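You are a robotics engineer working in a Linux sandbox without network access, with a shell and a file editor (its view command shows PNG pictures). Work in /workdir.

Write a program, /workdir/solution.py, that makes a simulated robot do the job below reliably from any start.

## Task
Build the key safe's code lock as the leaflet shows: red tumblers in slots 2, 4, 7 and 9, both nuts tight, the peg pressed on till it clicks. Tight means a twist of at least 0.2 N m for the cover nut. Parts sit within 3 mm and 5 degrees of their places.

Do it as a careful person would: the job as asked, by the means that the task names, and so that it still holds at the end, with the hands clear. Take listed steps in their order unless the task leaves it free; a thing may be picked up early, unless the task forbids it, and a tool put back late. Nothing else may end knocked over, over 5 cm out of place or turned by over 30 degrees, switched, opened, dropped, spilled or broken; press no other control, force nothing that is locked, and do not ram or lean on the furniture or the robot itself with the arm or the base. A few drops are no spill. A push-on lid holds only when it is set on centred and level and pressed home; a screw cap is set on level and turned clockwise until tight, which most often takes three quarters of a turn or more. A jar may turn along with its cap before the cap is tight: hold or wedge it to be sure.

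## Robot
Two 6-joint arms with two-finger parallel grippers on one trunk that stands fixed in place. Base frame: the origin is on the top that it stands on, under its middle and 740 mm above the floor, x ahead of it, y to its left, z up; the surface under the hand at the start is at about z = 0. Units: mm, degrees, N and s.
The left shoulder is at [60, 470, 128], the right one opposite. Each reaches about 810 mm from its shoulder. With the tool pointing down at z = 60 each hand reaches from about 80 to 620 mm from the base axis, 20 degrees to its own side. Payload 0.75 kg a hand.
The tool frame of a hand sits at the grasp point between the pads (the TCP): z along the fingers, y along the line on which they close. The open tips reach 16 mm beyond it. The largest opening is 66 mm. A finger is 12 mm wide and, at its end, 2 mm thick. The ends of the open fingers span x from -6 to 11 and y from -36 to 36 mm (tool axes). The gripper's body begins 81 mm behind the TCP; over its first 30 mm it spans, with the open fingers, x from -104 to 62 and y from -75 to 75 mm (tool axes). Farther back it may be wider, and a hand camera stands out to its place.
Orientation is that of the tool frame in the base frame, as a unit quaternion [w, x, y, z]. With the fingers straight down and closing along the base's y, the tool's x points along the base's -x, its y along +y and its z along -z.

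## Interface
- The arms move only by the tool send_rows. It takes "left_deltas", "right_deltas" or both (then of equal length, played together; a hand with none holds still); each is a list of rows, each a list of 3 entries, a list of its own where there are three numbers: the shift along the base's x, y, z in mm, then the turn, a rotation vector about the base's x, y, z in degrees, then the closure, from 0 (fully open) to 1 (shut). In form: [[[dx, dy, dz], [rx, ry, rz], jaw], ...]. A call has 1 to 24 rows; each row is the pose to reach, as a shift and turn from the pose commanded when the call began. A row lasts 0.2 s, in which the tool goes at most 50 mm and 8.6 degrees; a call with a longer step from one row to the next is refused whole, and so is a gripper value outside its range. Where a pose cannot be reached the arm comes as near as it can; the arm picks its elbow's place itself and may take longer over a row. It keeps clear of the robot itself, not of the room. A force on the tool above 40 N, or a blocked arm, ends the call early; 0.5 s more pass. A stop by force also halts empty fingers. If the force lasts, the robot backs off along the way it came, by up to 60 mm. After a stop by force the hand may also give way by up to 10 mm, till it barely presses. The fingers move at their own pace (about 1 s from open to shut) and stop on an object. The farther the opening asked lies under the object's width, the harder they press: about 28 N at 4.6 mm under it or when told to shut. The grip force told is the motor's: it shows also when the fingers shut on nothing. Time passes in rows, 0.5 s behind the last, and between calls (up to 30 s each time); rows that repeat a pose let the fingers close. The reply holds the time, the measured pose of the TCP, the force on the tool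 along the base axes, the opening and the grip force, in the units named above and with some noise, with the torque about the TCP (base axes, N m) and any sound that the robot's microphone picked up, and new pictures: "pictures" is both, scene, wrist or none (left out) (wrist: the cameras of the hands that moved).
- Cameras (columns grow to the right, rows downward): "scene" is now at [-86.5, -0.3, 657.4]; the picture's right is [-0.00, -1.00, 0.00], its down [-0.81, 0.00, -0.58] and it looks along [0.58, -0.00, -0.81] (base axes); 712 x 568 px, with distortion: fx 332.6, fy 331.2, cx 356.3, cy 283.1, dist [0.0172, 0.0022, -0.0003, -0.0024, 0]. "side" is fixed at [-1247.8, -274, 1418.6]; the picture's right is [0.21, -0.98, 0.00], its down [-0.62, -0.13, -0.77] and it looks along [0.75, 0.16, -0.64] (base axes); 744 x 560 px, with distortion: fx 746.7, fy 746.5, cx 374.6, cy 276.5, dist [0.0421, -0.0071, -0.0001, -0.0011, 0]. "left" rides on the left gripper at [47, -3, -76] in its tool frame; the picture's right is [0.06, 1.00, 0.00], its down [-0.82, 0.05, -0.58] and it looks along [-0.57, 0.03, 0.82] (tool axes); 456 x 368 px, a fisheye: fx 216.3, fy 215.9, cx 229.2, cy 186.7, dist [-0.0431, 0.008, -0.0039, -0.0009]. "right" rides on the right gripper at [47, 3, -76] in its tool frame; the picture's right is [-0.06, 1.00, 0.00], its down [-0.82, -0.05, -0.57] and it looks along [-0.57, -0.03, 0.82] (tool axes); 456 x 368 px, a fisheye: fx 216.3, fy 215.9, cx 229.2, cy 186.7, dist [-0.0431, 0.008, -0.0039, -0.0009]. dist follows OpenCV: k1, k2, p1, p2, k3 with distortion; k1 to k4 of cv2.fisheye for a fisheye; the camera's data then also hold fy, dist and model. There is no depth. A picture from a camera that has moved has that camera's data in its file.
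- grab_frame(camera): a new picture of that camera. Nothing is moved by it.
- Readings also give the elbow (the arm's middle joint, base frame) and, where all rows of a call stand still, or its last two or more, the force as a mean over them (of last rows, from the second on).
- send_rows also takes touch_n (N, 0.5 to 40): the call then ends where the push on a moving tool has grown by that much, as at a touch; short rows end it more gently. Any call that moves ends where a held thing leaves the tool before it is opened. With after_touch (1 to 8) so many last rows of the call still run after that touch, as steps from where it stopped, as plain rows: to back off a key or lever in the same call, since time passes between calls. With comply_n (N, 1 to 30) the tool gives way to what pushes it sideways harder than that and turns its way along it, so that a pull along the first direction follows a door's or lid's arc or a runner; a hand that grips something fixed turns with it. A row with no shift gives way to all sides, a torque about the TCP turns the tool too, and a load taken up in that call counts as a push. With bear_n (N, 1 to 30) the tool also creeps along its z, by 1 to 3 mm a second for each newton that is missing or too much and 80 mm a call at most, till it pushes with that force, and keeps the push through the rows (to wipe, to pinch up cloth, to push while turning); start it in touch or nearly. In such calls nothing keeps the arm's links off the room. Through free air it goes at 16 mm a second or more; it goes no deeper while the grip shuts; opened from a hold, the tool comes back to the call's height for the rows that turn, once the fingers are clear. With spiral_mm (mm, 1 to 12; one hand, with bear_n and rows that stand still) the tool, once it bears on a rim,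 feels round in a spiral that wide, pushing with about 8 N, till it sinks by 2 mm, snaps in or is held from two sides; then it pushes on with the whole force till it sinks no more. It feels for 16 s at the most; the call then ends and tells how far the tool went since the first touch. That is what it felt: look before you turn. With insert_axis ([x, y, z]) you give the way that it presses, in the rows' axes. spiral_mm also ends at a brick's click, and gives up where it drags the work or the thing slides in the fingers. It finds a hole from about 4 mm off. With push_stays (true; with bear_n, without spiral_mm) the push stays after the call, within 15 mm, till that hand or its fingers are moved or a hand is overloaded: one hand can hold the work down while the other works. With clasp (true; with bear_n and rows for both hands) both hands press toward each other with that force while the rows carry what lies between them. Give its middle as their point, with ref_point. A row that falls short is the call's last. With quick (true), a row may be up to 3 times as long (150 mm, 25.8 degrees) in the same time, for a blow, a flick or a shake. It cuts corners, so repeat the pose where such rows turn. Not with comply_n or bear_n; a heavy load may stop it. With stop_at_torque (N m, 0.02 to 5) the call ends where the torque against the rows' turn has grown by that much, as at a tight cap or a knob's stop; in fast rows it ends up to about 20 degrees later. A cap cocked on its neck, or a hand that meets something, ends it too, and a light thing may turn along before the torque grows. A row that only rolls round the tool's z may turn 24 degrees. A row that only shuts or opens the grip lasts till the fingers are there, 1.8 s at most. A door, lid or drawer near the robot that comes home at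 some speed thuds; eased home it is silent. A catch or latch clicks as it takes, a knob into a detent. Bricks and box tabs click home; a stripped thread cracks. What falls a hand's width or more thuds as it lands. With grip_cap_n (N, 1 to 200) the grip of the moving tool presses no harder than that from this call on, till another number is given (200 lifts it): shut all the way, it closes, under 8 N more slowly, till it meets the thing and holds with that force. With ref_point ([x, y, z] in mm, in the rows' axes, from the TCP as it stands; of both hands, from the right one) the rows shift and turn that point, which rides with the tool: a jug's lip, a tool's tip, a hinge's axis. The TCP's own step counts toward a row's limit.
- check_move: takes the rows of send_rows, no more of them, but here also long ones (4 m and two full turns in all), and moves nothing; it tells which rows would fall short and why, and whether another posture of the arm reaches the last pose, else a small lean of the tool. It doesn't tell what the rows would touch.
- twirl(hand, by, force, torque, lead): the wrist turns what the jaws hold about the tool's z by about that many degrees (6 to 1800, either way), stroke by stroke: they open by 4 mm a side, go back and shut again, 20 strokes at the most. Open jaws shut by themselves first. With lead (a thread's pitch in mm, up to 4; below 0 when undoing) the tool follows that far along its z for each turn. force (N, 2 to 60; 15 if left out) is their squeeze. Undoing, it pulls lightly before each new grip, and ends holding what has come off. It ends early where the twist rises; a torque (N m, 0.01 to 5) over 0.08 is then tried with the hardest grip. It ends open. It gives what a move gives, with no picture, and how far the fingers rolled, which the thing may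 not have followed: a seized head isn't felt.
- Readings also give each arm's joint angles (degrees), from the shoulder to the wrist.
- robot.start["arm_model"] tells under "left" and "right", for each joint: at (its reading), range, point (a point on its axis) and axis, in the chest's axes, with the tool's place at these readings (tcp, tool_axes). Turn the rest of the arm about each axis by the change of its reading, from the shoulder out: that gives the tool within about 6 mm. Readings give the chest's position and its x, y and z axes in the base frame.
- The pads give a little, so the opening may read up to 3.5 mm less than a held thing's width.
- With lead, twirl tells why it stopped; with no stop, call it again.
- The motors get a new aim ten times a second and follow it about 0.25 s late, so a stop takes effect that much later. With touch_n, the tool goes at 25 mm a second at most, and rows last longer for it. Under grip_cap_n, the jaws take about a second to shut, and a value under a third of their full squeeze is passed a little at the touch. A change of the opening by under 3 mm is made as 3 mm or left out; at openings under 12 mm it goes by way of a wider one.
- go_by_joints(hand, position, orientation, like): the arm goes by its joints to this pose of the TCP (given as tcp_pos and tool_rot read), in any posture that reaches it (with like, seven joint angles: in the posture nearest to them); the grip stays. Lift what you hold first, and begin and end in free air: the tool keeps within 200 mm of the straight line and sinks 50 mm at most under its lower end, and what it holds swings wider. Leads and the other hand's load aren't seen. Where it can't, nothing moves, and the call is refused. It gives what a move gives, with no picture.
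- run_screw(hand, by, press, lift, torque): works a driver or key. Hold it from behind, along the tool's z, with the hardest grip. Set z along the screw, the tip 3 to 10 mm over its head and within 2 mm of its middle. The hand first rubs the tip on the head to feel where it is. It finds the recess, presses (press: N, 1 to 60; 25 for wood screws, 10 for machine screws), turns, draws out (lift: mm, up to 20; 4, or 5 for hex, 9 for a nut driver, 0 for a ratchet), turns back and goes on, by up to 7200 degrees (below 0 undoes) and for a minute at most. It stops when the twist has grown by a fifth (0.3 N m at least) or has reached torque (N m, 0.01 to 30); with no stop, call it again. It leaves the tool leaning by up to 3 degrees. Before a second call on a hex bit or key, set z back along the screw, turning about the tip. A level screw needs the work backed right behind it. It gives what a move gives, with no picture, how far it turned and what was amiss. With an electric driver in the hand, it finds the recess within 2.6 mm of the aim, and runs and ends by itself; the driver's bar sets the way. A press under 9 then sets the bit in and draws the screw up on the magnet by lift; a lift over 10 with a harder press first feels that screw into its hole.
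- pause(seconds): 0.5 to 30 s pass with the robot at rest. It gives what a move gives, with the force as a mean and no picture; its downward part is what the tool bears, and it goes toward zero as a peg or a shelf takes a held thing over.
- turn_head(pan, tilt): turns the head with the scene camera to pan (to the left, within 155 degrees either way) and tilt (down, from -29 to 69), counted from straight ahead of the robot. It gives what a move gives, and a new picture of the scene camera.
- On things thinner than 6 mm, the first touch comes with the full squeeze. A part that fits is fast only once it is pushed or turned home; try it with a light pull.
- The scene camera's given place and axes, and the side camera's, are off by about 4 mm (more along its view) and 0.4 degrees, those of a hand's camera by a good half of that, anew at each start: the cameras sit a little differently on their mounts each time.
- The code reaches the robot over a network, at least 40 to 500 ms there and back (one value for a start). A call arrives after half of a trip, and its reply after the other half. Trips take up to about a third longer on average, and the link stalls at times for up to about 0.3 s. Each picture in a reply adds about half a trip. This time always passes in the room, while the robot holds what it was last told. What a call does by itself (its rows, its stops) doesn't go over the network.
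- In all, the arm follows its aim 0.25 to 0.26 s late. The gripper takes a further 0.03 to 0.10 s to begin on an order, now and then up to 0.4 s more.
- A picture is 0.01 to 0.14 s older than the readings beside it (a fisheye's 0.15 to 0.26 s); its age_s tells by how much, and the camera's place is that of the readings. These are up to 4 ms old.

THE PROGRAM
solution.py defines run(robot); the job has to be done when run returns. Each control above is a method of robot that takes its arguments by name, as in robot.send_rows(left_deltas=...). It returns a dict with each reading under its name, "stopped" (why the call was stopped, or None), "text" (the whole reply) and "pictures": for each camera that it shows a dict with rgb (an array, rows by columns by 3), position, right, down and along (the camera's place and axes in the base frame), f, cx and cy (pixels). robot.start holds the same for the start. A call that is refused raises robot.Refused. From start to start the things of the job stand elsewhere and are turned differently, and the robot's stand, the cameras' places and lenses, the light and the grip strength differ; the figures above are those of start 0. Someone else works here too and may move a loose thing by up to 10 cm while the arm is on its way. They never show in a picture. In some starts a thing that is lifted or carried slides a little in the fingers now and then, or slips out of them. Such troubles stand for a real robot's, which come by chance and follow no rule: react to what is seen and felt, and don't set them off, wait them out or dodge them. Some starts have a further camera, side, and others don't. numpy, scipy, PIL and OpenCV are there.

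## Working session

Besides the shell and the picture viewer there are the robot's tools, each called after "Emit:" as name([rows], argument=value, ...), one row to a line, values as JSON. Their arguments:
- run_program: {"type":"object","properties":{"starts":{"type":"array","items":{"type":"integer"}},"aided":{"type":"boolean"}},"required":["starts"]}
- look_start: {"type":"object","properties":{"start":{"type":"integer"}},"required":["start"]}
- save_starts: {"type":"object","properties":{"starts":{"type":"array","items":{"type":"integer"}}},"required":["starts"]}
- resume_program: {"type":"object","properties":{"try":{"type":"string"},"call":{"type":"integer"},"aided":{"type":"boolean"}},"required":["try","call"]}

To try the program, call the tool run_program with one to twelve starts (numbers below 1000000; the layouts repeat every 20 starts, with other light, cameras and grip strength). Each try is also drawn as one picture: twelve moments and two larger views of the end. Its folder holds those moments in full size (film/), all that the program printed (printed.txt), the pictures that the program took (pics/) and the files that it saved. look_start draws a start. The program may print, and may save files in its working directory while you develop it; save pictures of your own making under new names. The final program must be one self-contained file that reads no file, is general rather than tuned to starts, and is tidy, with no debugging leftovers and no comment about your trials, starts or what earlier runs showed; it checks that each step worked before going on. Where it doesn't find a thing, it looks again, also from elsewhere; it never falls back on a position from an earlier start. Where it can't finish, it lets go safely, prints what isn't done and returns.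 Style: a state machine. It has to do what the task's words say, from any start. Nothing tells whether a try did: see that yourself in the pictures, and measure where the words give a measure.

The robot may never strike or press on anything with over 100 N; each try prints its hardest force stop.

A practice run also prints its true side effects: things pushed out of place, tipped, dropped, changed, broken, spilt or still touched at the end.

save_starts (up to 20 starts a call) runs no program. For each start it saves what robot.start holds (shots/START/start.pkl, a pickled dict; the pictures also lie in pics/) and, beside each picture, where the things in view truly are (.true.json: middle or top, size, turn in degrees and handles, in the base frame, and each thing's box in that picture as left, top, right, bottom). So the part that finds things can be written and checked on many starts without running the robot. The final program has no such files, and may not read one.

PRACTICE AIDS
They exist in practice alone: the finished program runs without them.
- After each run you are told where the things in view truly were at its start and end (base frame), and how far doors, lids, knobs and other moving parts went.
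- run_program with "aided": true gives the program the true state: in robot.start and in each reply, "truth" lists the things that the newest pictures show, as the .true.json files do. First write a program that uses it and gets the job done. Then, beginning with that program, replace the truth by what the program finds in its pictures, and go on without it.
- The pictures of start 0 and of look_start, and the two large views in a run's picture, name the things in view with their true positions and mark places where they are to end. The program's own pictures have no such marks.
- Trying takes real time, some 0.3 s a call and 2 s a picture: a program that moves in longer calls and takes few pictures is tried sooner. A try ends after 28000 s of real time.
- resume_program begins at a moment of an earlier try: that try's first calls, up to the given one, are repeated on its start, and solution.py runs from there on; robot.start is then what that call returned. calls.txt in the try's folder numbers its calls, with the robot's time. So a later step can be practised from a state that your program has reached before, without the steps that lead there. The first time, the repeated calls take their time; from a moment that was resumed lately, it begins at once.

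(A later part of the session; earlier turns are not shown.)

```bash
cd /workdir && cat src/10_* src/20_* src/30_*
```

```text
"""Builds the key safe's code lock with two arms.

Poses are 4x4 matrices in mm and degrees. Unless named otherwise they are in the board frame:
its origin is on the table under the place of the lock case, its axes are the work board's.
"""
import itertools
import re
from dataclasses import dataclass, replace
from enum import Enum

import cv2
import numpy as np
from scipy.spatial.transform import Rotation

inv = np.linalg.inv
norm = np.linalg.norm
X, Y, Z = 0, 1, 2


class Setback(Exception):
    """Something did not go as expected; the job looks again and goes on from there."""


# ---------------------------------------------------------------- geometry

def shift(x=0.0, y=0.0, z=0.0):
    x, y, z = np.broadcast_arrays(x, y, z)
    pose = np.tile(np.eye(4), x.shape + (1, 1))
    pose[..., :3, 3] = np.stack([x, y, z], -1)
    return pose


def turn(axis, degrees):
    angle = np.radians(degrees)
    pose = np.tile(np.eye(4), np.shape(angle) + (1, 1))
    i, j = (axis + 1) % 3, (axis + 2) % 3
    pose[..., i, i] = pose[..., j, j] = np.cos(angle)
    pose[..., j, i] = np.sin(angle)
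    pose[..., i, j] = -np.sin(angle)
    return pose


def twist(vector):
    """The pose given by a shift and a rotation vector."""
    pose = np.eye(4)
    pose[:3, :3] = cv2.Rodrigues(np.radians(vector[3:6]))[0]
    pose[:3, 3] = vector[:3]
    return pose


def untwist(pose):
    return np.r_[pose[:3, 3], Rotation.from_matrix(pose[:3, :3]).as_rotvec(degrees=True)]


def nudge(pose, vector):
    """The pose shifted along, and turned on the spot about, the axes of its parent frame."""
    moved = twist(vector)
    moved[:3, :3] = moved[:3, :3] @ pose[:3, :3]
    moved[:3, 3] += pose[:3, 3]
    return moved


def gap(start, end):
    """The vector that nudges one pose onto another."""
    return np.r_[end[:3, 3] - start[:3, 3], untwist(end @ inv(start))[3:]]


def carry(pose, points):
    return np.atleast_2d(points) @ np.swapaxes(pose[..., :3, :3], -1, -2) + pose[..., None, :3, 3]


def unit(vectors):
    return vectors / (norm(vectors, axis=-1, keepdims=True) + 1e-12)


def angle_between(a, b):
    return np.degrees(np.arccos(np.clip(np.sum(unit(a) * unit(b), -1), -1, 1)))


def tilt_of(pose):
    """How far the pose's z axis is off the vertical, be it up or down."""
    return np.degrees(np.arccos(np.abs(pose[..., 2, 2]).clip(0, 1)))


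def grid(*axes):
    return np.array(list(itertools.product(*axes)), float)


def solve(residuals, x, prior, scale, steps=3):
    """Robust least squares with a zero-mean prior; gives the solution and its information."""
    for _ in range(steps):
        r = residuals(x)
        jacobian = np.array([residuals(x + step) - r for step in np.eye(len(x)) * 0.01]).T * 100
        weighted = jacobian.T / (1 + (r / scale) ** 2)
        information = weighted @ jacobian
        x = x - np.linalg.solve(information + prior, weighted @ r + prior @ x)
    return x, information


# ---------------------------------------------------------------- pictures

class View:
    """One picture with its lens and the pose of its camera."""

    def __init__(self, picture):
        self.rgb = cv2.GaussianBlur(np.asarray(picture["rgb"], np.float32), (0, 0), 0.7)
        self.focal = np.array([picture["f"], picture.get("fy", picture["f"])])
        self.centre = np.array([picture["cx"], picture["cy"]])
        self.fisheye = picture.get("model") == "fisheye"
        self.dist = np.array(picture.get("dist", [0] * 5), float)
        axes = np.array([picture["right"], picture["down"], picture["along"]]).T
        self.pose = shift(*picture["position"])
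        self.pose[:3, :3] = Rotation.from_matrix(axes).as_matrix()
        self.clear = np.ones(self.rgb.shape[:2], np.uint8)
        if self.fisheye:
            rows, columns = np.indices(self.clear.shape)
            self.clear[np.hypot(columns - self.centre[0], rows - self.centre[1]) > self.focal[0]] = 0

    def project(self, points, pose=None):
        pose = self.pose if pose is None else pose
        p = (points - pose[:3, 3]) @ pose[:3, :3]
        k = self.dist
        if self.fisheye:
            r = np.hypot(p[..., 0], p[..., 1]) + 1e-9
            angle = np.arctan2(r, p[..., 2])
            a = np.minimum(angle, 1.3) ** 2
            bent = angle * (1 + a * (k[0] + a * (k[1] + a * (k[2] + a * k[3]))))
            return p[..., :2] * (bent / r)[..., None] * self.focal + self.centre
        depth = np.maximum(p[..., 2], 0.25 * norm(p, axis=-1))
        x, y = p[..., 0] / depth, p[..., 1] / depth
        r = x * x + y * y
        gain = 1 + r * (k[0] + r * (k[1] + r * k[4]))
        return np.stack([x * gain + 2 * k[2] * x * y + k[3] * (r + 2 * x * x),
                         y * gain + 2 * k[3] * x * y + k[2] * (r + 2 * y * y)], -1) * self.focal + self.centre

    def rays(self, pixels):
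        plane = ((np.reshape(pixels, (-1, 1, 2)) - self.centre) / self.focal).astype(float)
        undistort = cv2.fisheye.undistortPoints if self.fisheye else cv2.undistortPoints
        plane = undistort(plane, np.eye(3), self.dist)[:, 0]
        return unit(np.c_[plane, np.ones(len(plane))]) @ self.pose[:3, :3].T

    def hit(self, pixels, height):
        """Where the pixels' rays meet the level plane at that height."""
        rays, eye = self.rays(pixels), self.pose[:3, 3]
        return eye + rays * ((height - eye[2]) / np.minimum(rays[:, 2], -1e-3))[:, None]


def sample(image, pixels):
    if not pixels.size:
        return np.zeros(pixels.shape[:-1] + image.shape[2:], image.dtype)
    places = np.reshape(pixels, (-1, pixels.shape[-2], 2)).astype(np.float32)
    return cv2.remap(image, places, None, cv2.INTER_LINEAR).reshape(pixels.shape[:-1] + image.shape[2:])


def disc(size):
    return cv2.getStructuringElement(cv2.MORPH_ELLIPSE, (int(size) | 1,) * 2)


def edge_normals(view, points, tangents, outwards, pose=None):
    """Pixels of edge points, their normals in the picture and the pixels per mm along those."""
    pixels = view.project(points, pose)
    along = view.project(points + 0.1 * tangents, pose) - pixels
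    normals = unit(np.c_[along[:, 1], -along[:, 0]])
    gain = 10 * np.sum((view.project(points + 0.1 * outwards, pose) - pixels) * normals, 1)
    return pixels, normals * np.sign(gain)[:, None], np.abs(gain)


def seek_edges(image, pixels, normals, reach):
    """Where the image falls most steeply along each normal, and how steeply (0: nowhere)."""
    steps = np.arange(-reach - 1, reach + 1.01, 0.5)
    profile = sample(image, pixels[:, None] + normals[:, None] * steps[:, None])
    fall = (profile[:, :-4] - profile[:, 4:]) / 2
    best = fall.argmax(1)
    inner = best.clip(1, fall.shape[1] - 2)
    before, peak, after = (fall[np.arange(len(best)), inner + i] for i in (-1, 0, 1))
    offset = steps[2:-2][inner] + (0.25 * (before - after) / np.minimum(before - 2 * peak + after, -1e-6)).clip(-1, 1)
    return pixels + normals * offset[:, None], np.where(best == inner, peak, 0)


# ---------------------------------------------------------------- the board and the lock case

MAT_TOP, RACK_TOP, CASE_TOP, RAIL_TOP, STUD_TOP = 12.0, 21.3, 37.0, 52.0, 72.0
SLOTS = {digit: (28.0 if i < 5 else -28.0, 50.0 - 25 * (i % 5))
         for i, digit in enumerate((1, 2, 3, 4, 5, 6, 7, 8, 9, 0))}
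CODE = (2, 4, 7, 9)
CHANNEL, POCKET, STUDS = (0.0, 11.0), (0.0, -55.0), ((0.0, 83.0), (0.0, -83.0))
RACKS = ((-45.0, 230.0), (45.0, 230.0))


@dataclass(eq=False)
class Box:
    pose: np.ndarray
    half: np.ndarray


def block(centre, half_x, half_y, top, bottom=0.0):
    return Box(shift(*centre, (top + bottom) / 2), np.array([half_x, half_y, (top - bottom) / 2]))


def moved(pose, boxes):
    return [Box(pose @ box.pose, box.half) for box in boxes]


BOARD = block((45, 0), 160, 350, MAT_TOP, -50)
BOARD_BOXES = [block((0, 0), 2000, 2000, 0, -200), BOARD] + [block(rack, 16, 98, RACK_TOP) for rack in RACKS]
CASE_BOXES = [block((0, 0), 52, 98, CASE_TOP)] + [block(stud, 39.4, 7.1, RAIL_TOP) for stud in STUDS]
STUD_BOXES = [block(stud, 3, 3, STUD_TOP) for stud in STUDS]


def in_boxes(boxes, points):
    """The points in each box's own frame, and the boxes' half sizes."""
    return carry(inv([box.pose for box in boxes]), points), np.array([box.half for box in boxes])[:, None]


def distances(boxes, points):
    """Signed distance of every point from every box."""
    local, half = in_boxes(boxes, points)
    x, y, z = np.moveaxis(np.abs(local) - half, -1, 0)
    return np.sqrt(x.clip(0) ** 2 + y.clip(0) ** 2 + z.clip(0) ** 2) + np.maximum(np.maximum(x, y), z).clip(None, 0)


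def hidden(eye, points, boxes, margin=1.5):
    """Which points lie behind or deep in one of the boxes; a box does not hide its own surface."""
    local, half = in_boxes(boxes, points)
    way = in_boxes(boxes, eye)[0] - local + 1e-9
    low, high = (-half - margin - local) / way, (half + margin - local) / way
    enter, leave = np.minimum(low, high).max(-1), np.maximum(low, high).min(-1)
    return ((enter > 0) & (enter < 1) & (leave > enter) | (np.abs(local) < half - 1.5).all(-1)).any(0)


def rim(centre, half_x, half_y, height, spacing, hole=False):
    """Edge points of a level rectangle: place, and direction from bright to dark."""
    rows = []
    for normal in np.array([(1, 0), (-1, 0), (0, 1), (0, -1)]):
        side = np.abs(normal[::-1]) * (half_x, half_y)
        for t in np.linspace(-1, 1, max(4, int(2 * side.max() / spacing) + 1))[1:-1]:
            rows.append([*(centre + normal * (half_x, half_y) + t * side), height, *(-normal if hole else normal), 0])
    return np.array(rows)


def bench_edges():
    """Edge points, their directions, which are the case's, and which show only if a wall faces the camera."""
    around = carry(turn(Z, np.arange(0, 360, 30)), [1, 0, 0])[:, 0]
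    board = [rim((45, 0), 156, 346, MAT_TOP, 10, hole=True)] + [rim(rack, 16, 98, RACK_TOP, 9) for rack in RACKS]
    board_rims = [rim((x, y + 40 * i), 7.5, 4.5, RACK_TOP, 4, hole=True) for x, y in RACKS for i in range(-2, 3)]
    case_rims = [rim(slot, 7.55, 4.7, CASE_TOP, 3, hole=True) for slot in SLOTS.values()]
    case_rims += [rim(stud, 39.4, 7.1, RAIL_TOP, 7) for stud in STUDS]
    case_rims += [rim(CHANNEL, 6.6, 50.7, CASE_TOP, 6, hole=True), np.c_[(*POCKET, CASE_TOP) + 7.6 * around, -around]]
    groups = [np.vstack(board), np.vstack(board_rims), rim((0, 0), 52, 98, CASE_TOP, 6), np.vstack(case_rims)]
    group = np.repeat(np.arange(4), [len(rows) for rows in groups])
    return *np.split(np.vstack(groups), 2, 1), group >= 2, group % 2 == 1


EDGES, EDGE_OUTWARDS, ON_CASE, NEEDS_WALL = bench_edges()
EDGE_BIAS = 0.14
CASE_JUMP = 7.0


def off_mat(view):
    """For each pixel, from -1 on the mat to 1 on wood and steel."""
    red, green = view.rgb[..., 0], view.rgb[..., 1]
    return np.clip(10 * (red - green) / (red + green + 10) + 1, -1, 1) * view.clear


class Bench:
    """Where the lock case and the parts are, as far as it is known."""

    def __init__(self):
        self.case = np.eye(4)
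        self.case_spread = np.zeros((3, 3))
        self.parts = []

    def doubt_case(self, mm):
        """The case stands loose on the board, so it may have slid by about that much."""
        self.case_spread += np.diag(np.clip((9, 9, 2) - self.case_spread.diagonal(), 0, np.square([mm, mm, mm / 2])))

    def move_case(self, case):
        for part in self.parts:
            if part.seated:
                part.pose = case @ inv(self.case) @ part.pose
        self.case = case

    def fixtures(self):
        return BOARD_BOXES + moved(self.case, CASE_BOXES + STUD_BOXES)

    def boxes(self, *but):
        parts = [part for part in self.parts if part not in but]
        return self.fixtures() + [box for part in parts for box in moved(part.pose, part.kind.boxes)]

    def support_height(self, points):
        """The height of what a thing rests on at these places."""
        boxes = BOARD_BOXES + moved(self.case, CASE_BOXES[:1])
        boxes += [moved(part.pose, COVER.boxes)[0] for part in self.parts if part.kind is COVER]
        local, half = in_boxes(boxes, points)
        tops = np.array([[box.pose[2, 3] + box.half[2]] for box in boxes])
        return np.max((np.abs(local) < half)[..., :2].all(-1) * tops, 0)

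    def shifted_case(self, x):
        return nudge(self.case, [x[0], x[1], 0, 0, 0, x[2]])

    def edges(self, case, chosen=slice(None)):
        return np.where(ON_CASE[chosen, None], carry(case, EDGES[chosen]), EDGES[chosen])

    def visible_edges(self, view, case, boxes):
        points = self.edges(case)
        outwards = np.where(ON_CASE[:, None], EDGE_OUTWARDS @ case[:3, :3].T, EDGE_OUTWARDS)
        pixels, normals, gain = edge_normals(view, points, np.cross(outwards, [0, 0, 1]), outwards)
        to_eye = view.pose[:3, 3] - points
        wall_pixels = 10 * view.focal[0] * np.sum(to_eye * outwards, 1) / np.sum(to_eye ** 2, 1)
        seen = (sample(view.clear, pixels) > 0) & (gain > 0.25) & (~NEEDS_WALL | (wall_pixels > 3))
        seen &= ~ON_CASE | (unit(to_eye)[:, 2] > 0.3)
        seen[seen] = ~hidden(view.pose[:3, 3], points[seen], boxes)
        seen[seen] = (distances(boxes, points[seen])[len(self.fixtures()):] > 1.5).all(0)  # not round filled seats
        return np.flatnonzero(seen), pixels[seen], normals[seen]

    def search_turn(self, view):
        """The turn of the camera that lays the long outlines best on the mat's borders."""
        chosen, _, normals = self.visible_edges(view, self.case, self.boxes())
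        points, normals = self.edges(self.case, chosen)[~NEEDS_WALL[chosen]], normals[~NEEDS_WALL[chosen]]
        image = cv2.GaussianBlur(off_mat(view), (0, 0), 3)

        def score(vector):
            pixels = view.project(points, view.pose @ twist(vector))
            return np.sum(sample(image, pixels - 4 * normals) - sample(image, pixels + 4 * normals))

        steps = np.arange(-9.1, 9.2, 1.3)
        best = max(grid([0], [0], [0], steps, steps, np.arange(-8, 8.1, 2)), key=score)
        return gap(view.pose, view.pose @ twist(best))

    def register(self, view, covariance, lost=False):
        """Corrects camera and case by the edges in the picture. Gives the information on the camera, or None."""
        guess, boxes = view.pose, self.boxes()
        image = view.rgb[..., 0] / max(np.percentile(view.rgb[::4, ::4, 0], 90), 60)
        self.doubt_case(0.08)
        prior = np.zeros((9, 9))
        prior[:6, :6], prior[6:, 6:] = inv(covariance), inv(self.case_spread)
        x = np.r_[self.search_turn(view) if lost else np.zeros(6), 0, 0, 0]
        for reach in (12, 8, 5, 3, 2, 2) if lost or self.case_spread[:2].max() > 4 else (7, 4, 2, 2):
            view.pose = nudge(guess, x)
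            expected, pixels, normals = self.visible_edges(view, self.shifted_case(x[6:]), boxes)
            view.pose = guess
            found, strength = seek_edges(image, pixels, normals, reach)
            chosen, found, normals = (a[strength > 0.03] for a in (expected, found, normals))
            if len(chosen) < 15:
                return None

            def residuals(x):
                projected = view.project(self.edges(self.shifted_case(x[6:]), chosen), nudge(guess, x))
                return np.sum((projected - found) * normals, 1) + EDGE_BIAS

            x, information = solve(residuals, x, prior / 2, reach / 4)
        if np.sum(np.abs(residuals(x)) < 1) < 0.5 * len(expected) or norm(x[6:8]) > CASE_JUMP:
            return None
        view.pose = nudge(guess, x)
        self.move_case(self.shifted_case(x[6:]))
        posterior = inv(2 * information + prior)
        self.case_spread = posterior[6:, 6:]
        return inv(posterior[:6, :6]) - prior[:6, :6]

    def find_case(self, view):
        """The case's rough pose by its whole outline on the mat, which unlike its slots has no look-alike."""
        steps, image, size = np.arange(-220, 221, 2.0), off_mat(view), CASE_BOXES[0].half[1::-1].astype(int) | 1
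        places, turns, scores = grid(steps, steps, [CASE_TOP]), self.case @ turn(Z, np.arange(-20, 21, 2)), []
        for pose in turns:
            plan = sample(image, view.project(carry(pose, places)).reshape(len(steps), -1, 2))
            inner, outer = (cv2.boxFilter(plan, -1, size + border, normalize=False) for border in (0, 16))
            scores.append((2 * inner - outer).ravel() / np.prod(size + 16))
        i, j = np.unravel_index(np.argmax(scores), np.shape(scores))
        return turns[i] @ shift(*places[j, :2]) if scores[i][j] > 0.55 else self.case

    def find_base(self, view):
        """The robot's base in the board frame, from a picture of the head camera; None without a board."""
        white = np.median(view.rgb[view.rgb[..., 2] >= np.percentile(view.rgb[..., 2], 88)], 0)
        red, green, blue = np.moveaxis((view.rgb + 5) / white, -1, 0)
        mat = ((green > 1.27 * red) & (blue > 1.27 * red) & (blue < 1.35 * green)).astype(np.uint8)
        count, labels, stats, _ = cv2.connectedComponentsWithStats(cv2.morphologyEx(mat, cv2.MORPH_OPEN, disc(3)))
        if count < 2:
            return None
        rows, columns = np.nonzero(labels == 1 + stats[1:, cv2.CC_STAT_AREA].argmax())
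        centre, size, angle = cv2.minAreaRect(view.hit(np.c_[columns, rows], MAT_TOP)[:, :2].astype(np.float32))
        angle = (angle + (90 if size[0] > size[1] else 0) + 90) % 180 - 90
        reported = view.pose
        view.pose = inv(shift(*centre) @ turn(Z, angle) @ shift(-BOARD.pose[0, 3])) @ reported
        if self.register(view, np.diag([15, 15, 15, 1, 1, 1]) ** 2) is None:
            return None
        base = turn(Z, gap(reported, view.pose)[5])
        return shift(*(view.pose[:2, 3] - (base @ reported)[:2, 3])) @ base
```

```bash
cd /workdir && cat src/40_*
```

```text
# ---------------------------------------------------------------- the parts

def chamfered(half, inset=0.0, length=0.0):
    """Corners of a block whose top and bottom ends taper."""
    x, y, z = half
    signs = grid((1, -1), (1, -1), (1, -1))
    return np.vstack([signs * (x, y, z - length), signs * (x - inset, y - inset, z)])


def lathe(*profile):
    """Corners of a turned shape, from pairs of radius and height."""
    return carry(turn(Z, np.arange(0, 360, 15)), [(radius, 0, height) for radius, height in profile]).reshape(-1, 3)


@dataclass
class Pinch:
    """Two opposite faces to grip, across y of the frame, with their half size and the spots (x, z) for the pads."""
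    frame: np.ndarray
    width: float
    face: tuple
    spots: np.ndarray
    cost: float = 0.0


def all_round(width, height, offsets):
    """Pinches across a turned shape, best at that height."""
    return [Pinch(shift(0, 0, height) @ turn(Z, spin), width, (99, 99), grid([0], offsets))
            for spin in range(0, 180, 15)]


@dataclass(eq=False)
class Kind:
    """A sort of part. Its frame is in the middle of its bounding box, with z up as it is built in.

    rests holds the ways it can lie, in groups by the number of quarter turns that bring it upright.
    """
    name: str
    colour: str
    pieces: list
    rests: list
    pinches: list
    round: bool = False
    reversible: bool = True
    bore: float = 0.0

    def __post_init__(self):
        self.corners = np.vstack(self.pieces)
        self.half = self.corners.max(0)
        self.boxes = [Box(shift(*(p.max(0) + p.min(0)) / 2), np.ptp(p, axis=0) / 2) for p in self.pieces]
        self.symmetries = turn(Z, np.arange(0, 360, 15 if self.round else 180 if self.reversible else 360))
        if self.reversible:
            self.symmetries = np.vstack([self.symmetries, self.symmetries @ turn(X, 180)])


@dataclass(eq=False)
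class Part:
    kind: Kind
    pose: np.ndarray
    score: float = 0.0
    exact: bool = False
    seated: bool = False

    @property
    def centre(self):
        return self.pose[:3, 3]


UPRIGHT, ON_SIDE, ON_END, INVERTED = np.eye(4), turn(X, 90), turn(Y, 90), turn(X, 180)
TUMBLER = ([chamfered((7, 4, 14), 1.3, 2.5)], [[UPRIGHT], [ON_SIDE, ON_END]],
           [Pinch(UPRIGHT, 8, (7, 11.5), grid((-3, 0, 3), (-7, 0, 7))),
            Pinch(turn(Z, 90), 14, (4, 11.5), grid((-3.5, -2, 0, 2, 3.5), (-7, 0, 7))),
            Pinch(ON_SIDE, 28, (6, 3), grid((-2, 0, 2), (-2, 0, 2)), 2)])
RED, BLUE = Kind("red tumbler", "red", *TUMBLER), Kind("blue tumbler", "blue", *TUMBLER)
SLIDE = Kind("slide", "yellow", [chamfered((49.7, 5.7, 11.7))], [[UPRIGHT], [ON_END], [ON_SIDE]],
             [Pinch(UPRIGHT, 12, (50, 10), grid((-20, 0, 20), (-6, 0, 6))),
              Pinch(ON_SIDE, 24, (49, 5), grid((-20, 0, 20), (-2, 0, 2)))])
SPRING = Kind("spring", "steel", [lathe((7, -13), (7, 13))], [[UPRIGHT], [ON_SIDE]],
              all_round(14, 0, (-8, -4, 0, 4, 8)), round=True, bore=5.2)
NUT = Kind("nut", "yellow", [lathe((13.2, -2.5), (13.2, 6.5)), lathe((8, -6.5), (8, -2.5))],
           [[UPRIGHT], [ON_SIDE], [INVERTED]], all_round(26, 1, (-2.5, 0, 3)), round=True, reversible=False, bore=3.1)
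PEG = Kind("peg", "yellow", [lathe((9, -13), (9, -0.8)), lathe((5.2, -1), (5.2, 10)), lathe((7.9, 9.6), (7.9, 13))],
           [[UPRIGHT], [turn(X, 94)], [INVERTED]], all_round(18, -6, (0, 2.5)), round=True, reversible=False)
COVER = Kind("cover", "black",
             [chamfered((45, 98, 2)) - (0, 0, 11), chamfered((16, 22, 6)) - (0, 0, 3), lathe((3.5, 3), (3.5, 13))],
             [[UPRIGHT]], [Pinch(UPRIGHT, 44, (16, 9), grid([0], [-2.5])),
                           Pinch(turn(Z, 90), 32, (22, 9), grid([0], [-2.5]), 3)], reversible=False)
KINDS = [COVER, SLIDE, NUT, PEG, RED, BLUE, SPRING]


# ---------------------------------------------------------------- finding the parts

GREYS = ("steel", "black")
MAT_GRID = grid(range(-105, 200, 8), range(-340, 341, 8), [MAT_TOP])


def tints(rgb):
    """For each colour, a contrast that is about zero or less on table, mat, wood and metal."""
    red, green, blue = np.moveaxis(rgb, -1, 0)
    return {"red": red - 1.7 * green + 0.7 * blue, "blue": blue - green,
            "yellow": green - blue - 1.4 * np.maximum(red - green, 0)}


def glare(view, yellow):
    """The blown-out patches that are edged with yellow, and so are brass."""
    green = view.rgb[..., 1]
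    count, labels = cv2.connectedComponents((green > max(0.9 * green.max(), 190)).astype(np.uint8))
    around = (cv2.dilate(labels.astype(np.float32), disc(7)).astype(int) * (labels == 0)).ravel()
    share = np.bincount(around, yellow.ravel(), count) / np.bincount(around, minlength=count).clip(1)
    return (share[labels] > 0.12) & (labels > 0)


def add_cues(view):
    """Gives a placed view, for each colour, a vote from -1 to 1 per pixel and an image for exact edges."""
    pixels = view.project(MAT_GRID)
    mat = sample(view.rgb, pixels)[sample(view.clear, pixels) > 0]
    mat = np.vstack([mat[(mat[:, 1] > 1.2 * mat[:, 0]) & (mat[:, 1] > 25)], (80, 117, 110)])
    balance = (65, 100, 102) / np.median(mat / mat[:, 1:2], 0) / np.percentile(mat[:, 1], 75)
    rgb = view.rgb * balance.astype(np.float32)
    log = np.log(rgb + 4)
    chroma = tints(log)
    view.edges = {colour: tint - 0.2 * rgb[..., 1] for colour, tint in tints(rgb).items()}
    chroma["yellow"][glare(view, chroma["yellow"] > 0.35)] = 0.7
    chroma["yellow"] = cv2.morphologyEx(chroma["yellow"], cv2.MORPH_CLOSE, disc(5 if view.fisheye else 1))
    brass = 0.5 * rgb[..., 1] - 0.8 * rgb[..., 2]  # high also on walls that mirror the mat
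    view.edges["yellow"] = np.where(chroma["yellow"] > 0.69, brass.clip(0), brass)
    view.votes = {colour: ((chroma[colour] - limit) / 0.1).clip(-1, 1)
                  for colour, limit in (("red", 0.2), ("blue", 0.17), ("yellow", 0.35))}
    view.votes["red"] = np.minimum(view.votes["red"], (log[..., 0] - log[..., 2]) / 0.1).clip(-1, 1)
    grey = np.minimum((log[..., 0] - log[..., 1] + 0.3) / 0.06, (0.2 - np.abs(chroma["blue"])) / 0.06)
    grey = np.minimum(grey, -view.votes["red"]).clip(-1, 1)
    size = 7 if view.fisheye else 3
    light = log[..., 1]
    view.edges["bore"] = rgb[..., 0]
    groove = np.minimum((cv2.morphologyEx(light, cv2.MORPH_CLOSE, disc(5 * size)) - light - 0.4) / 0.1, grey)
    if not view.fisheye:
        speck = grey - cv2.dilate(cv2.morphologyEx(grey, cv2.MORPH_OPEN, disc(13)), disc(3)) - 1
        groove = np.maximum(groove, speck)
    steel = np.minimum(cv2.dilate(groove, disc(size)), cv2.morphologyEx(grey, cv2.MORPH_CLOSE, disc(size)))
    view.votes["steel"] = cv2.morphologyEx(steel, cv2.MORPH_OPEN, disc(size)).clip(-1, 1)
    view.votes["black"] = np.minimum(grey, (4.65 - light) / 0.1).clip(-1, 1)
    view.edges["steel"] = 15 * cv2.GaussianBlur(view.votes["steel"], (0, 0), 1)
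    view.edges["black"] = 10 * log[..., 0] - 40 * light
    for votes in view.votes.values():
        votes *= view.clear
    return view


def outline(view, kind, pose, count=48):
    """Points on the part's outline as the camera sees it: in its own frame, as pixels, and their normals."""
    eye = carry(inv(pose), view.pose[:3, 3])[0]
    ahead = unit(-eye)
    across = np.linalg.svd(ahead[None])[2][1:] * norm(eye)

    def flat(points):
        return ((points - eye) @ across.T / np.maximum((points - eye) @ ahead, 1)[:, None]).astype(np.float32)

    pieces = kind.pieces
    if kind is SLIDE:  # a face that is seen at a grazing angle is a mirror and does not show as brass
        facing = np.abs(unit(eye - np.sign(eye) * kind.half * np.eye(3))).diagonal() * (np.abs(eye) > kind.half)
        pieces = [kind.corners[((kind.corners * eye > 0) & (facing >= min(0.25, facing.max()))).any(1)]]
    rings = [piece[cv2.convexHull(flat(piece), returnPoints=False)[:, 0]] for piece in pieces]
    lengths = [np.r_[0, np.cumsum(norm(flat(np.roll(ring, -1, 0)) - flat(ring), axis=1))] for ring in rings]
    spacing = min(max(length[-1] for length in lengths) / count, 4 if kind is COVER else 1.8)
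    rows = []
    for ring, length in zip(rings, lengths):
        places = np.arange(spacing / 2, length[-1], spacing)
        index = np.searchsorted(length, places) - 1
        sides = np.roll(ring, -1, 0)[index] - ring[index]
        points = ring[index] + sides * ((places - length[index]) / np.diff(length)[index])[:, None]
        others = [flat(other) for other in rings if other is not ring]
        free = [all(cv2.pointPolygonTest(other, point, True) < -0.7 for other in others)
                for point in flat(points).tolist()]
        rows.append(np.hstack([points, unit(sides), unit(points - ring.mean(0))])[free])
    points, tangents, outwards = np.split(np.vstack(rows), 3, 1)
    pixels, normals, _ = edge_normals(view, points, tangents, outwards, inv(pose) @ view.pose)
    return points, pixels, normals


def bore_rim(view, kind, pose):
    """The same for the mouth of the part's bore, if that faces the camera."""
    camera = inv(pose) @ view.pose
    around = lathe((1, 0))[:24 if kind.bore and abs(unit(camera[:3, 3])[2]) > 0.5 else 0]
    points = kind.bore * around + (0, 0, np.copysign(kind.half[2], camera[2, 3]))
    return points, *edge_normals(view, points, np.cross(around, [0, 0, 1]), -around, camera)[:2]


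def refine(views, kind, pose, boxes, freedom, reaches=(4, 2, 2)):
    """Fits the outline in all views. The rows of freedom are the ways in which the pose may be off.

    Gives the pose and the share of the outline that lies on edges.
    """
    x, met, seen, whole = np.zeros(7), 0, 0, 0
    prior = np.diag(np.r_[np.zeros(6), 8.0])
    prior[:6, :6] = inv(freedom.T @ freedom) / 2
    for stage, reach in enumerate(reaches):
        matches, seen, whole = [], 0, 0
        for view, trace in itertools.product(views, (outline, bore_rim)):
            points, pixels, normals = trace(view, kind, nudge(pose, x))
            shown = sample(view.clear, pixels) > 0
            shown &= ~hidden(view.pose[:3, 3], carry(nudge(pose, x), points), boxes, 0.3)
            seen, whole = seen + shown.sum(), whole + len(shown)
            votes = view.votes[kind.colour]
            image = view.edges[kind.colour] if stage >= len(reaches) - 2 or kind is COVER else 15 * votes
            image = view.edges["bore"] if trace is bore_rim else image
            found, strength = seek_edges(image, pixels[shown], normals[shown], reach)
            inside = sample(votes, found - (2.5 if view.fisheye else 1.2) * normals[shown])
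            good = (strength > 1.5) & ((inside > -0.5) | (trace is bore_rim))
            matches.append((view, points[shown][good], found[good], normals[shown][good]))

        def residuals(x):
            trial, blur = nudge(pose, x), x[6]
            return blur + np.concatenate([np.sum((view.project(carry(trial, points)) - found) * normals, 1)
                                          for view, points, found, normals in matches])

        x = solve(residuals, x, prior, reach / 3)[0]
        x[6] = np.clip(x[6], -0.6, 0.6)
        met = np.sum(np.exp(-residuals(x) ** 2 / 2))
    return nudge(pose, x), met / max(seen, 0.2 * whole)


def rested(kind, rotation, point, height):
    """The pose in which the part, so turned, rests at that place on a surface of that height."""
    return shift(point[0], point[1], height - carry(rotation, kind.corners)[:, 2].min()) @ rotation


def paint(image, view, pieces, pose, origin=(0, 0)):
    for piece in pieces:
        pixels = np.round((view.project(carry(pose, piece)) - origin) * 16).astype(np.int32)
        cv2.fillConvexPoly(image, cv2.convexHull(pixels), 1, cv2.LINE_8, 4)
    return image


def postures(kind, leaning):
    """The turns in which a part may be found, in one group for each way of resting or leaning."""
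    rests = sum(kind.rests, [])
    if leaning:
        rests = [turn(X, tilt) @ turn(Z, spin) for tilt in range(0, 91 if kind.reversible else 181, 30)
                 for spin in ([0] if kind.round or tilt == 0 else range(0, 180, 45))]
    step = 30 if leaning else 6 if kind.half.max() > 30 else 15
    span = 90 if kind is COVER or kind.reversible and not leaning else 180
    return [turn(Z, [0] if kind.round and tilt_of(rest) < 1 else range(-span, span, step)) @ rest for rest in rests]


RESTING, PROPPED, LEANING = (np.diag(spread) for spread in (
    (6, 6, 0.2, 0.3, 0.3, 20), (6, 6, 4, 1.5, 1.5, 20), (6, 6, 6, 20, 20, 20)))


def match(bench, views, votes, kind, point, eye, leaning):
    """The part of that kind which best fits what the eye sees at the point, and the square mm of votes it covers."""
    steps = np.arange(-12, 13) * (3.75 if kind is COVER else 2.25 if kind is SLIDE else 1.5)
    places = grid(point[0] + steps, point[1] + steps, range(-12, 25, 3) if leaning else [6 if kind is COVER else 0])
    places[:, 2] = (places[:, 2] + bench.support_height(places)).clip(0)
    support, close = bench.support_height(point)[0], views[0].fisheye

    def best_place(rotation):
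        pose, covered = rested(kind, rotation, point, support), 0
        pose[:3, 3] = point + (eye - point) * (pose[2, 3] - point[2]) / (eye[2] - point[2])
        centres = places + pose[:3, 3] - (*point[:2], support)
        for view, image in zip(views, votes):
            scale = view.focal[0] / norm(view.pose[:3, 3] - pose[:3, 3])
            size, reach = int(1.3 * norm(kind.half) * scale) + 2, int(1.7 * steps[-1] * scale) + 2
            middle = view.project(pose[:3, 3])
            shape = paint(np.zeros((2 * size + 1,) * 2, np.float32), view, kind.pieces, pose, middle - size)
            window = cv2.getRectSubPix(image, (2 * (size + reach) + 1,) * 2, middle.tolist())
            response = cv2.matchTemplate(window, shape, cv2.TM_CCORR) / float(scale ** 2 * len(views))
            covered += sample(response, view.project(centres) - middle + reach)
        return covered.max(), shift(*centres[covered.argmax()]) @ rotation

    def best_of(guesses, count):
        return sorted(guesses, key=lambda guess: -guess[0])[:count]

    groups = [[UPRIGHT]] if kind is SPRING and close else postures(kind, leaning)
    guesses = [guess for group in groups for guess in best_of(map(best_place, group), 2)]
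    freedom = LEANING if leaning else PROPPED if kind is COVER and close else RESTING
    fits = []
    for covered, pose in best_of(guesses, 12 if close else 1):
        pose, score = refine(views, kind, pose, bench.boxes(), freedom, (7, 4, 3, 2, 2) if close else (2, 2))
        corners = carry(pose, kind.corners)
        afloat, sunk = distances(bench.boxes(), corners).min(), -distances(BOARD_BOXES[:2], corners).min()
        if leaning:
            score -= 0.1 * max(afloat - 2, sunk - 2.5, 0)
        fits.append((Part(kind, pose, score, close and score > 0.5), covered))
    return max(fits, key=lambda fit: fit[0].score)


def find_parts(bench, views, within, kinds):
    """Adds to the bench the parts of these kinds that show at places for which within() holds."""
    for colour in dict.fromkeys(kind.colour for kind in kinds):
        votes = [view.votes[colour].copy() for view in views]
        open_pixels = [(image > 0).astype(np.uint8) for image in votes]

        def explain(pieces, pose):
            for view, image, pixels in zip(views, votes, open_pixels):
                shape = paint(np.zeros_like(pixels), view, pieces, pose)
                image[shape > 0] = 0
                pixels[cv2.dilate(shape, disc(7 if view.fisheye else 3)) > 0] = 0

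        for part in bench.parts:
            if part.kind.colour == colour or colour == "steel":
                explain(part.kind.pieces, part.pose)
        if colour in GREYS:
            for box in bench.fixtures()[2:]:
                explain([chamfered(box.half)], box.pose)
        for view, pixels in zip(views, open_pixels):
            eye = view.pose[:3, 3]
            for _ in range(20):
                _, labels, stats, middles = cv2.connectedComponentsWithStats(pixels)
                middles = np.nan_to_num(middles)
                points = view.hit(middles, bench.support_height(view.hit(middles, 25)) + 10)
                areas = stats[:, cv2.CC_STAT_AREA] * (norm(points - eye, axis=1) / view.focal[0]) ** 2
                areas *= within(points) & (np.arange(len(areas)) > 0)
                blob = areas.argmax()
                if areas[blob] < (4000 if colour == "black" else 60 if view.fisheye else 30):
                    break
                sorts = [kind for kind in kinds if kind.colour == colour and (kind is not SLIDE or areas[blob] > 400)]
                best = None
                for leaning in (False, True)[:1 + (view.fisheye and colour not in GREYS)] if sorts else ():
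                    fits = [match(bench, views, votes, kind, points[blob], eye, leaning) for kind in sorts]
                    part, covered = max(fits, key=lambda fit: fit[1] * (fit[0].score + 0.3))
                    if covered > 0 and within(part.centre[None]) and part.score > (best.score + 0.15 if best else 0.25):
                        best = part
                    if part.score > 0.7:
                        break
                before = pixels[labels == blob].sum()
                if best:
                    bench.parts.append(best)
                    explain(best.kind.pieces, best.pose)
                if pixels[labels == blob].sum() > 0.85 * before:
                    pixels[labels == blob] = 0


COIL_PITCH, COIL_RADIUS, COILS_SEEN = 3.6, 6.2, 0.43


def coil_wave(places, to_eye):
    """The stripes of the coils as a complex wave, as they show through these places of the spring's frame."""
    to_eye = to_eye / norm(to_eye[:2])
    nearest = places - np.outer(places[:, :2] @ to_eye[:2], to_eye)
    depth = np.sqrt(np.maximum(COIL_RADIUS ** 2 - np.sum(nearest[:, :2] ** 2, 1), 0))
    x, y, z = (nearest + np.outer(depth, to_eye)).T
    weight = depth ** 3 * (SPRING.half[2] - np.abs(z)).clip(0, 1)
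    return weight / weight.sum() * np.exp(1j * (2 * np.pi * z / COIL_PITCH - np.arctan2(y, x)))


def find_coils(bench, views, point, radius, pitch=0.8):
    """Seeks the spring lying on its side, which shows by its stripes on any ground. Gives pose and score."""
    steps, window = (pitch * np.arange(-count, count + 1) for count in (int(radius / pitch) + 25, 25))
    places, offsets = point + grid(steps, steps, [0]), grid(window, window, [0])
    places[:, 2] = bench.support_height(places if radius > 10 else point) + SPRING.half[0]
    turns = turn(Z, np.arange(0, 180, 10 if radius > 10 else 4)) @ ON_SIDE
    scores = np.zeros((len(turns), len(places)))
    for view in views:
        pixels = view.project(places).reshape(len(steps), -1, 2)
        light = sample(np.log(view.rgb[..., 1] + 20), pixels)
        light = (light - cv2.GaussianBlur(light, (0, 0), 1.2)) * sample(view.clear, pixels)
        for score, rotation in zip(scores, turns[:, :3, :3]):
            wave = coil_wave(offsets @ rotation, (view.pose[:3, 3] - point) @ rotation).reshape(len(window), -1)
            stripes = np.hypot(cv2.filter2D(light, -1, wave.real), cv2.filter2D(light, -1, wave.imag))
            score += (stripes / np.sqrt(cv2.filter2D(light ** 2, -1, np.abs(wave)) / 2 + 2e-4)).ravel() / len(views)
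    scores[:, norm((places - point)[:, :2], axis=1) > radius] = 0
    i, j = np.unravel_index(scores.argmax(), scores.shape)
    return find_coils(bench, views, places[j], 8) if radius > 10 else (shift(*places[j]) @ turns[i], scores[i, j])
```

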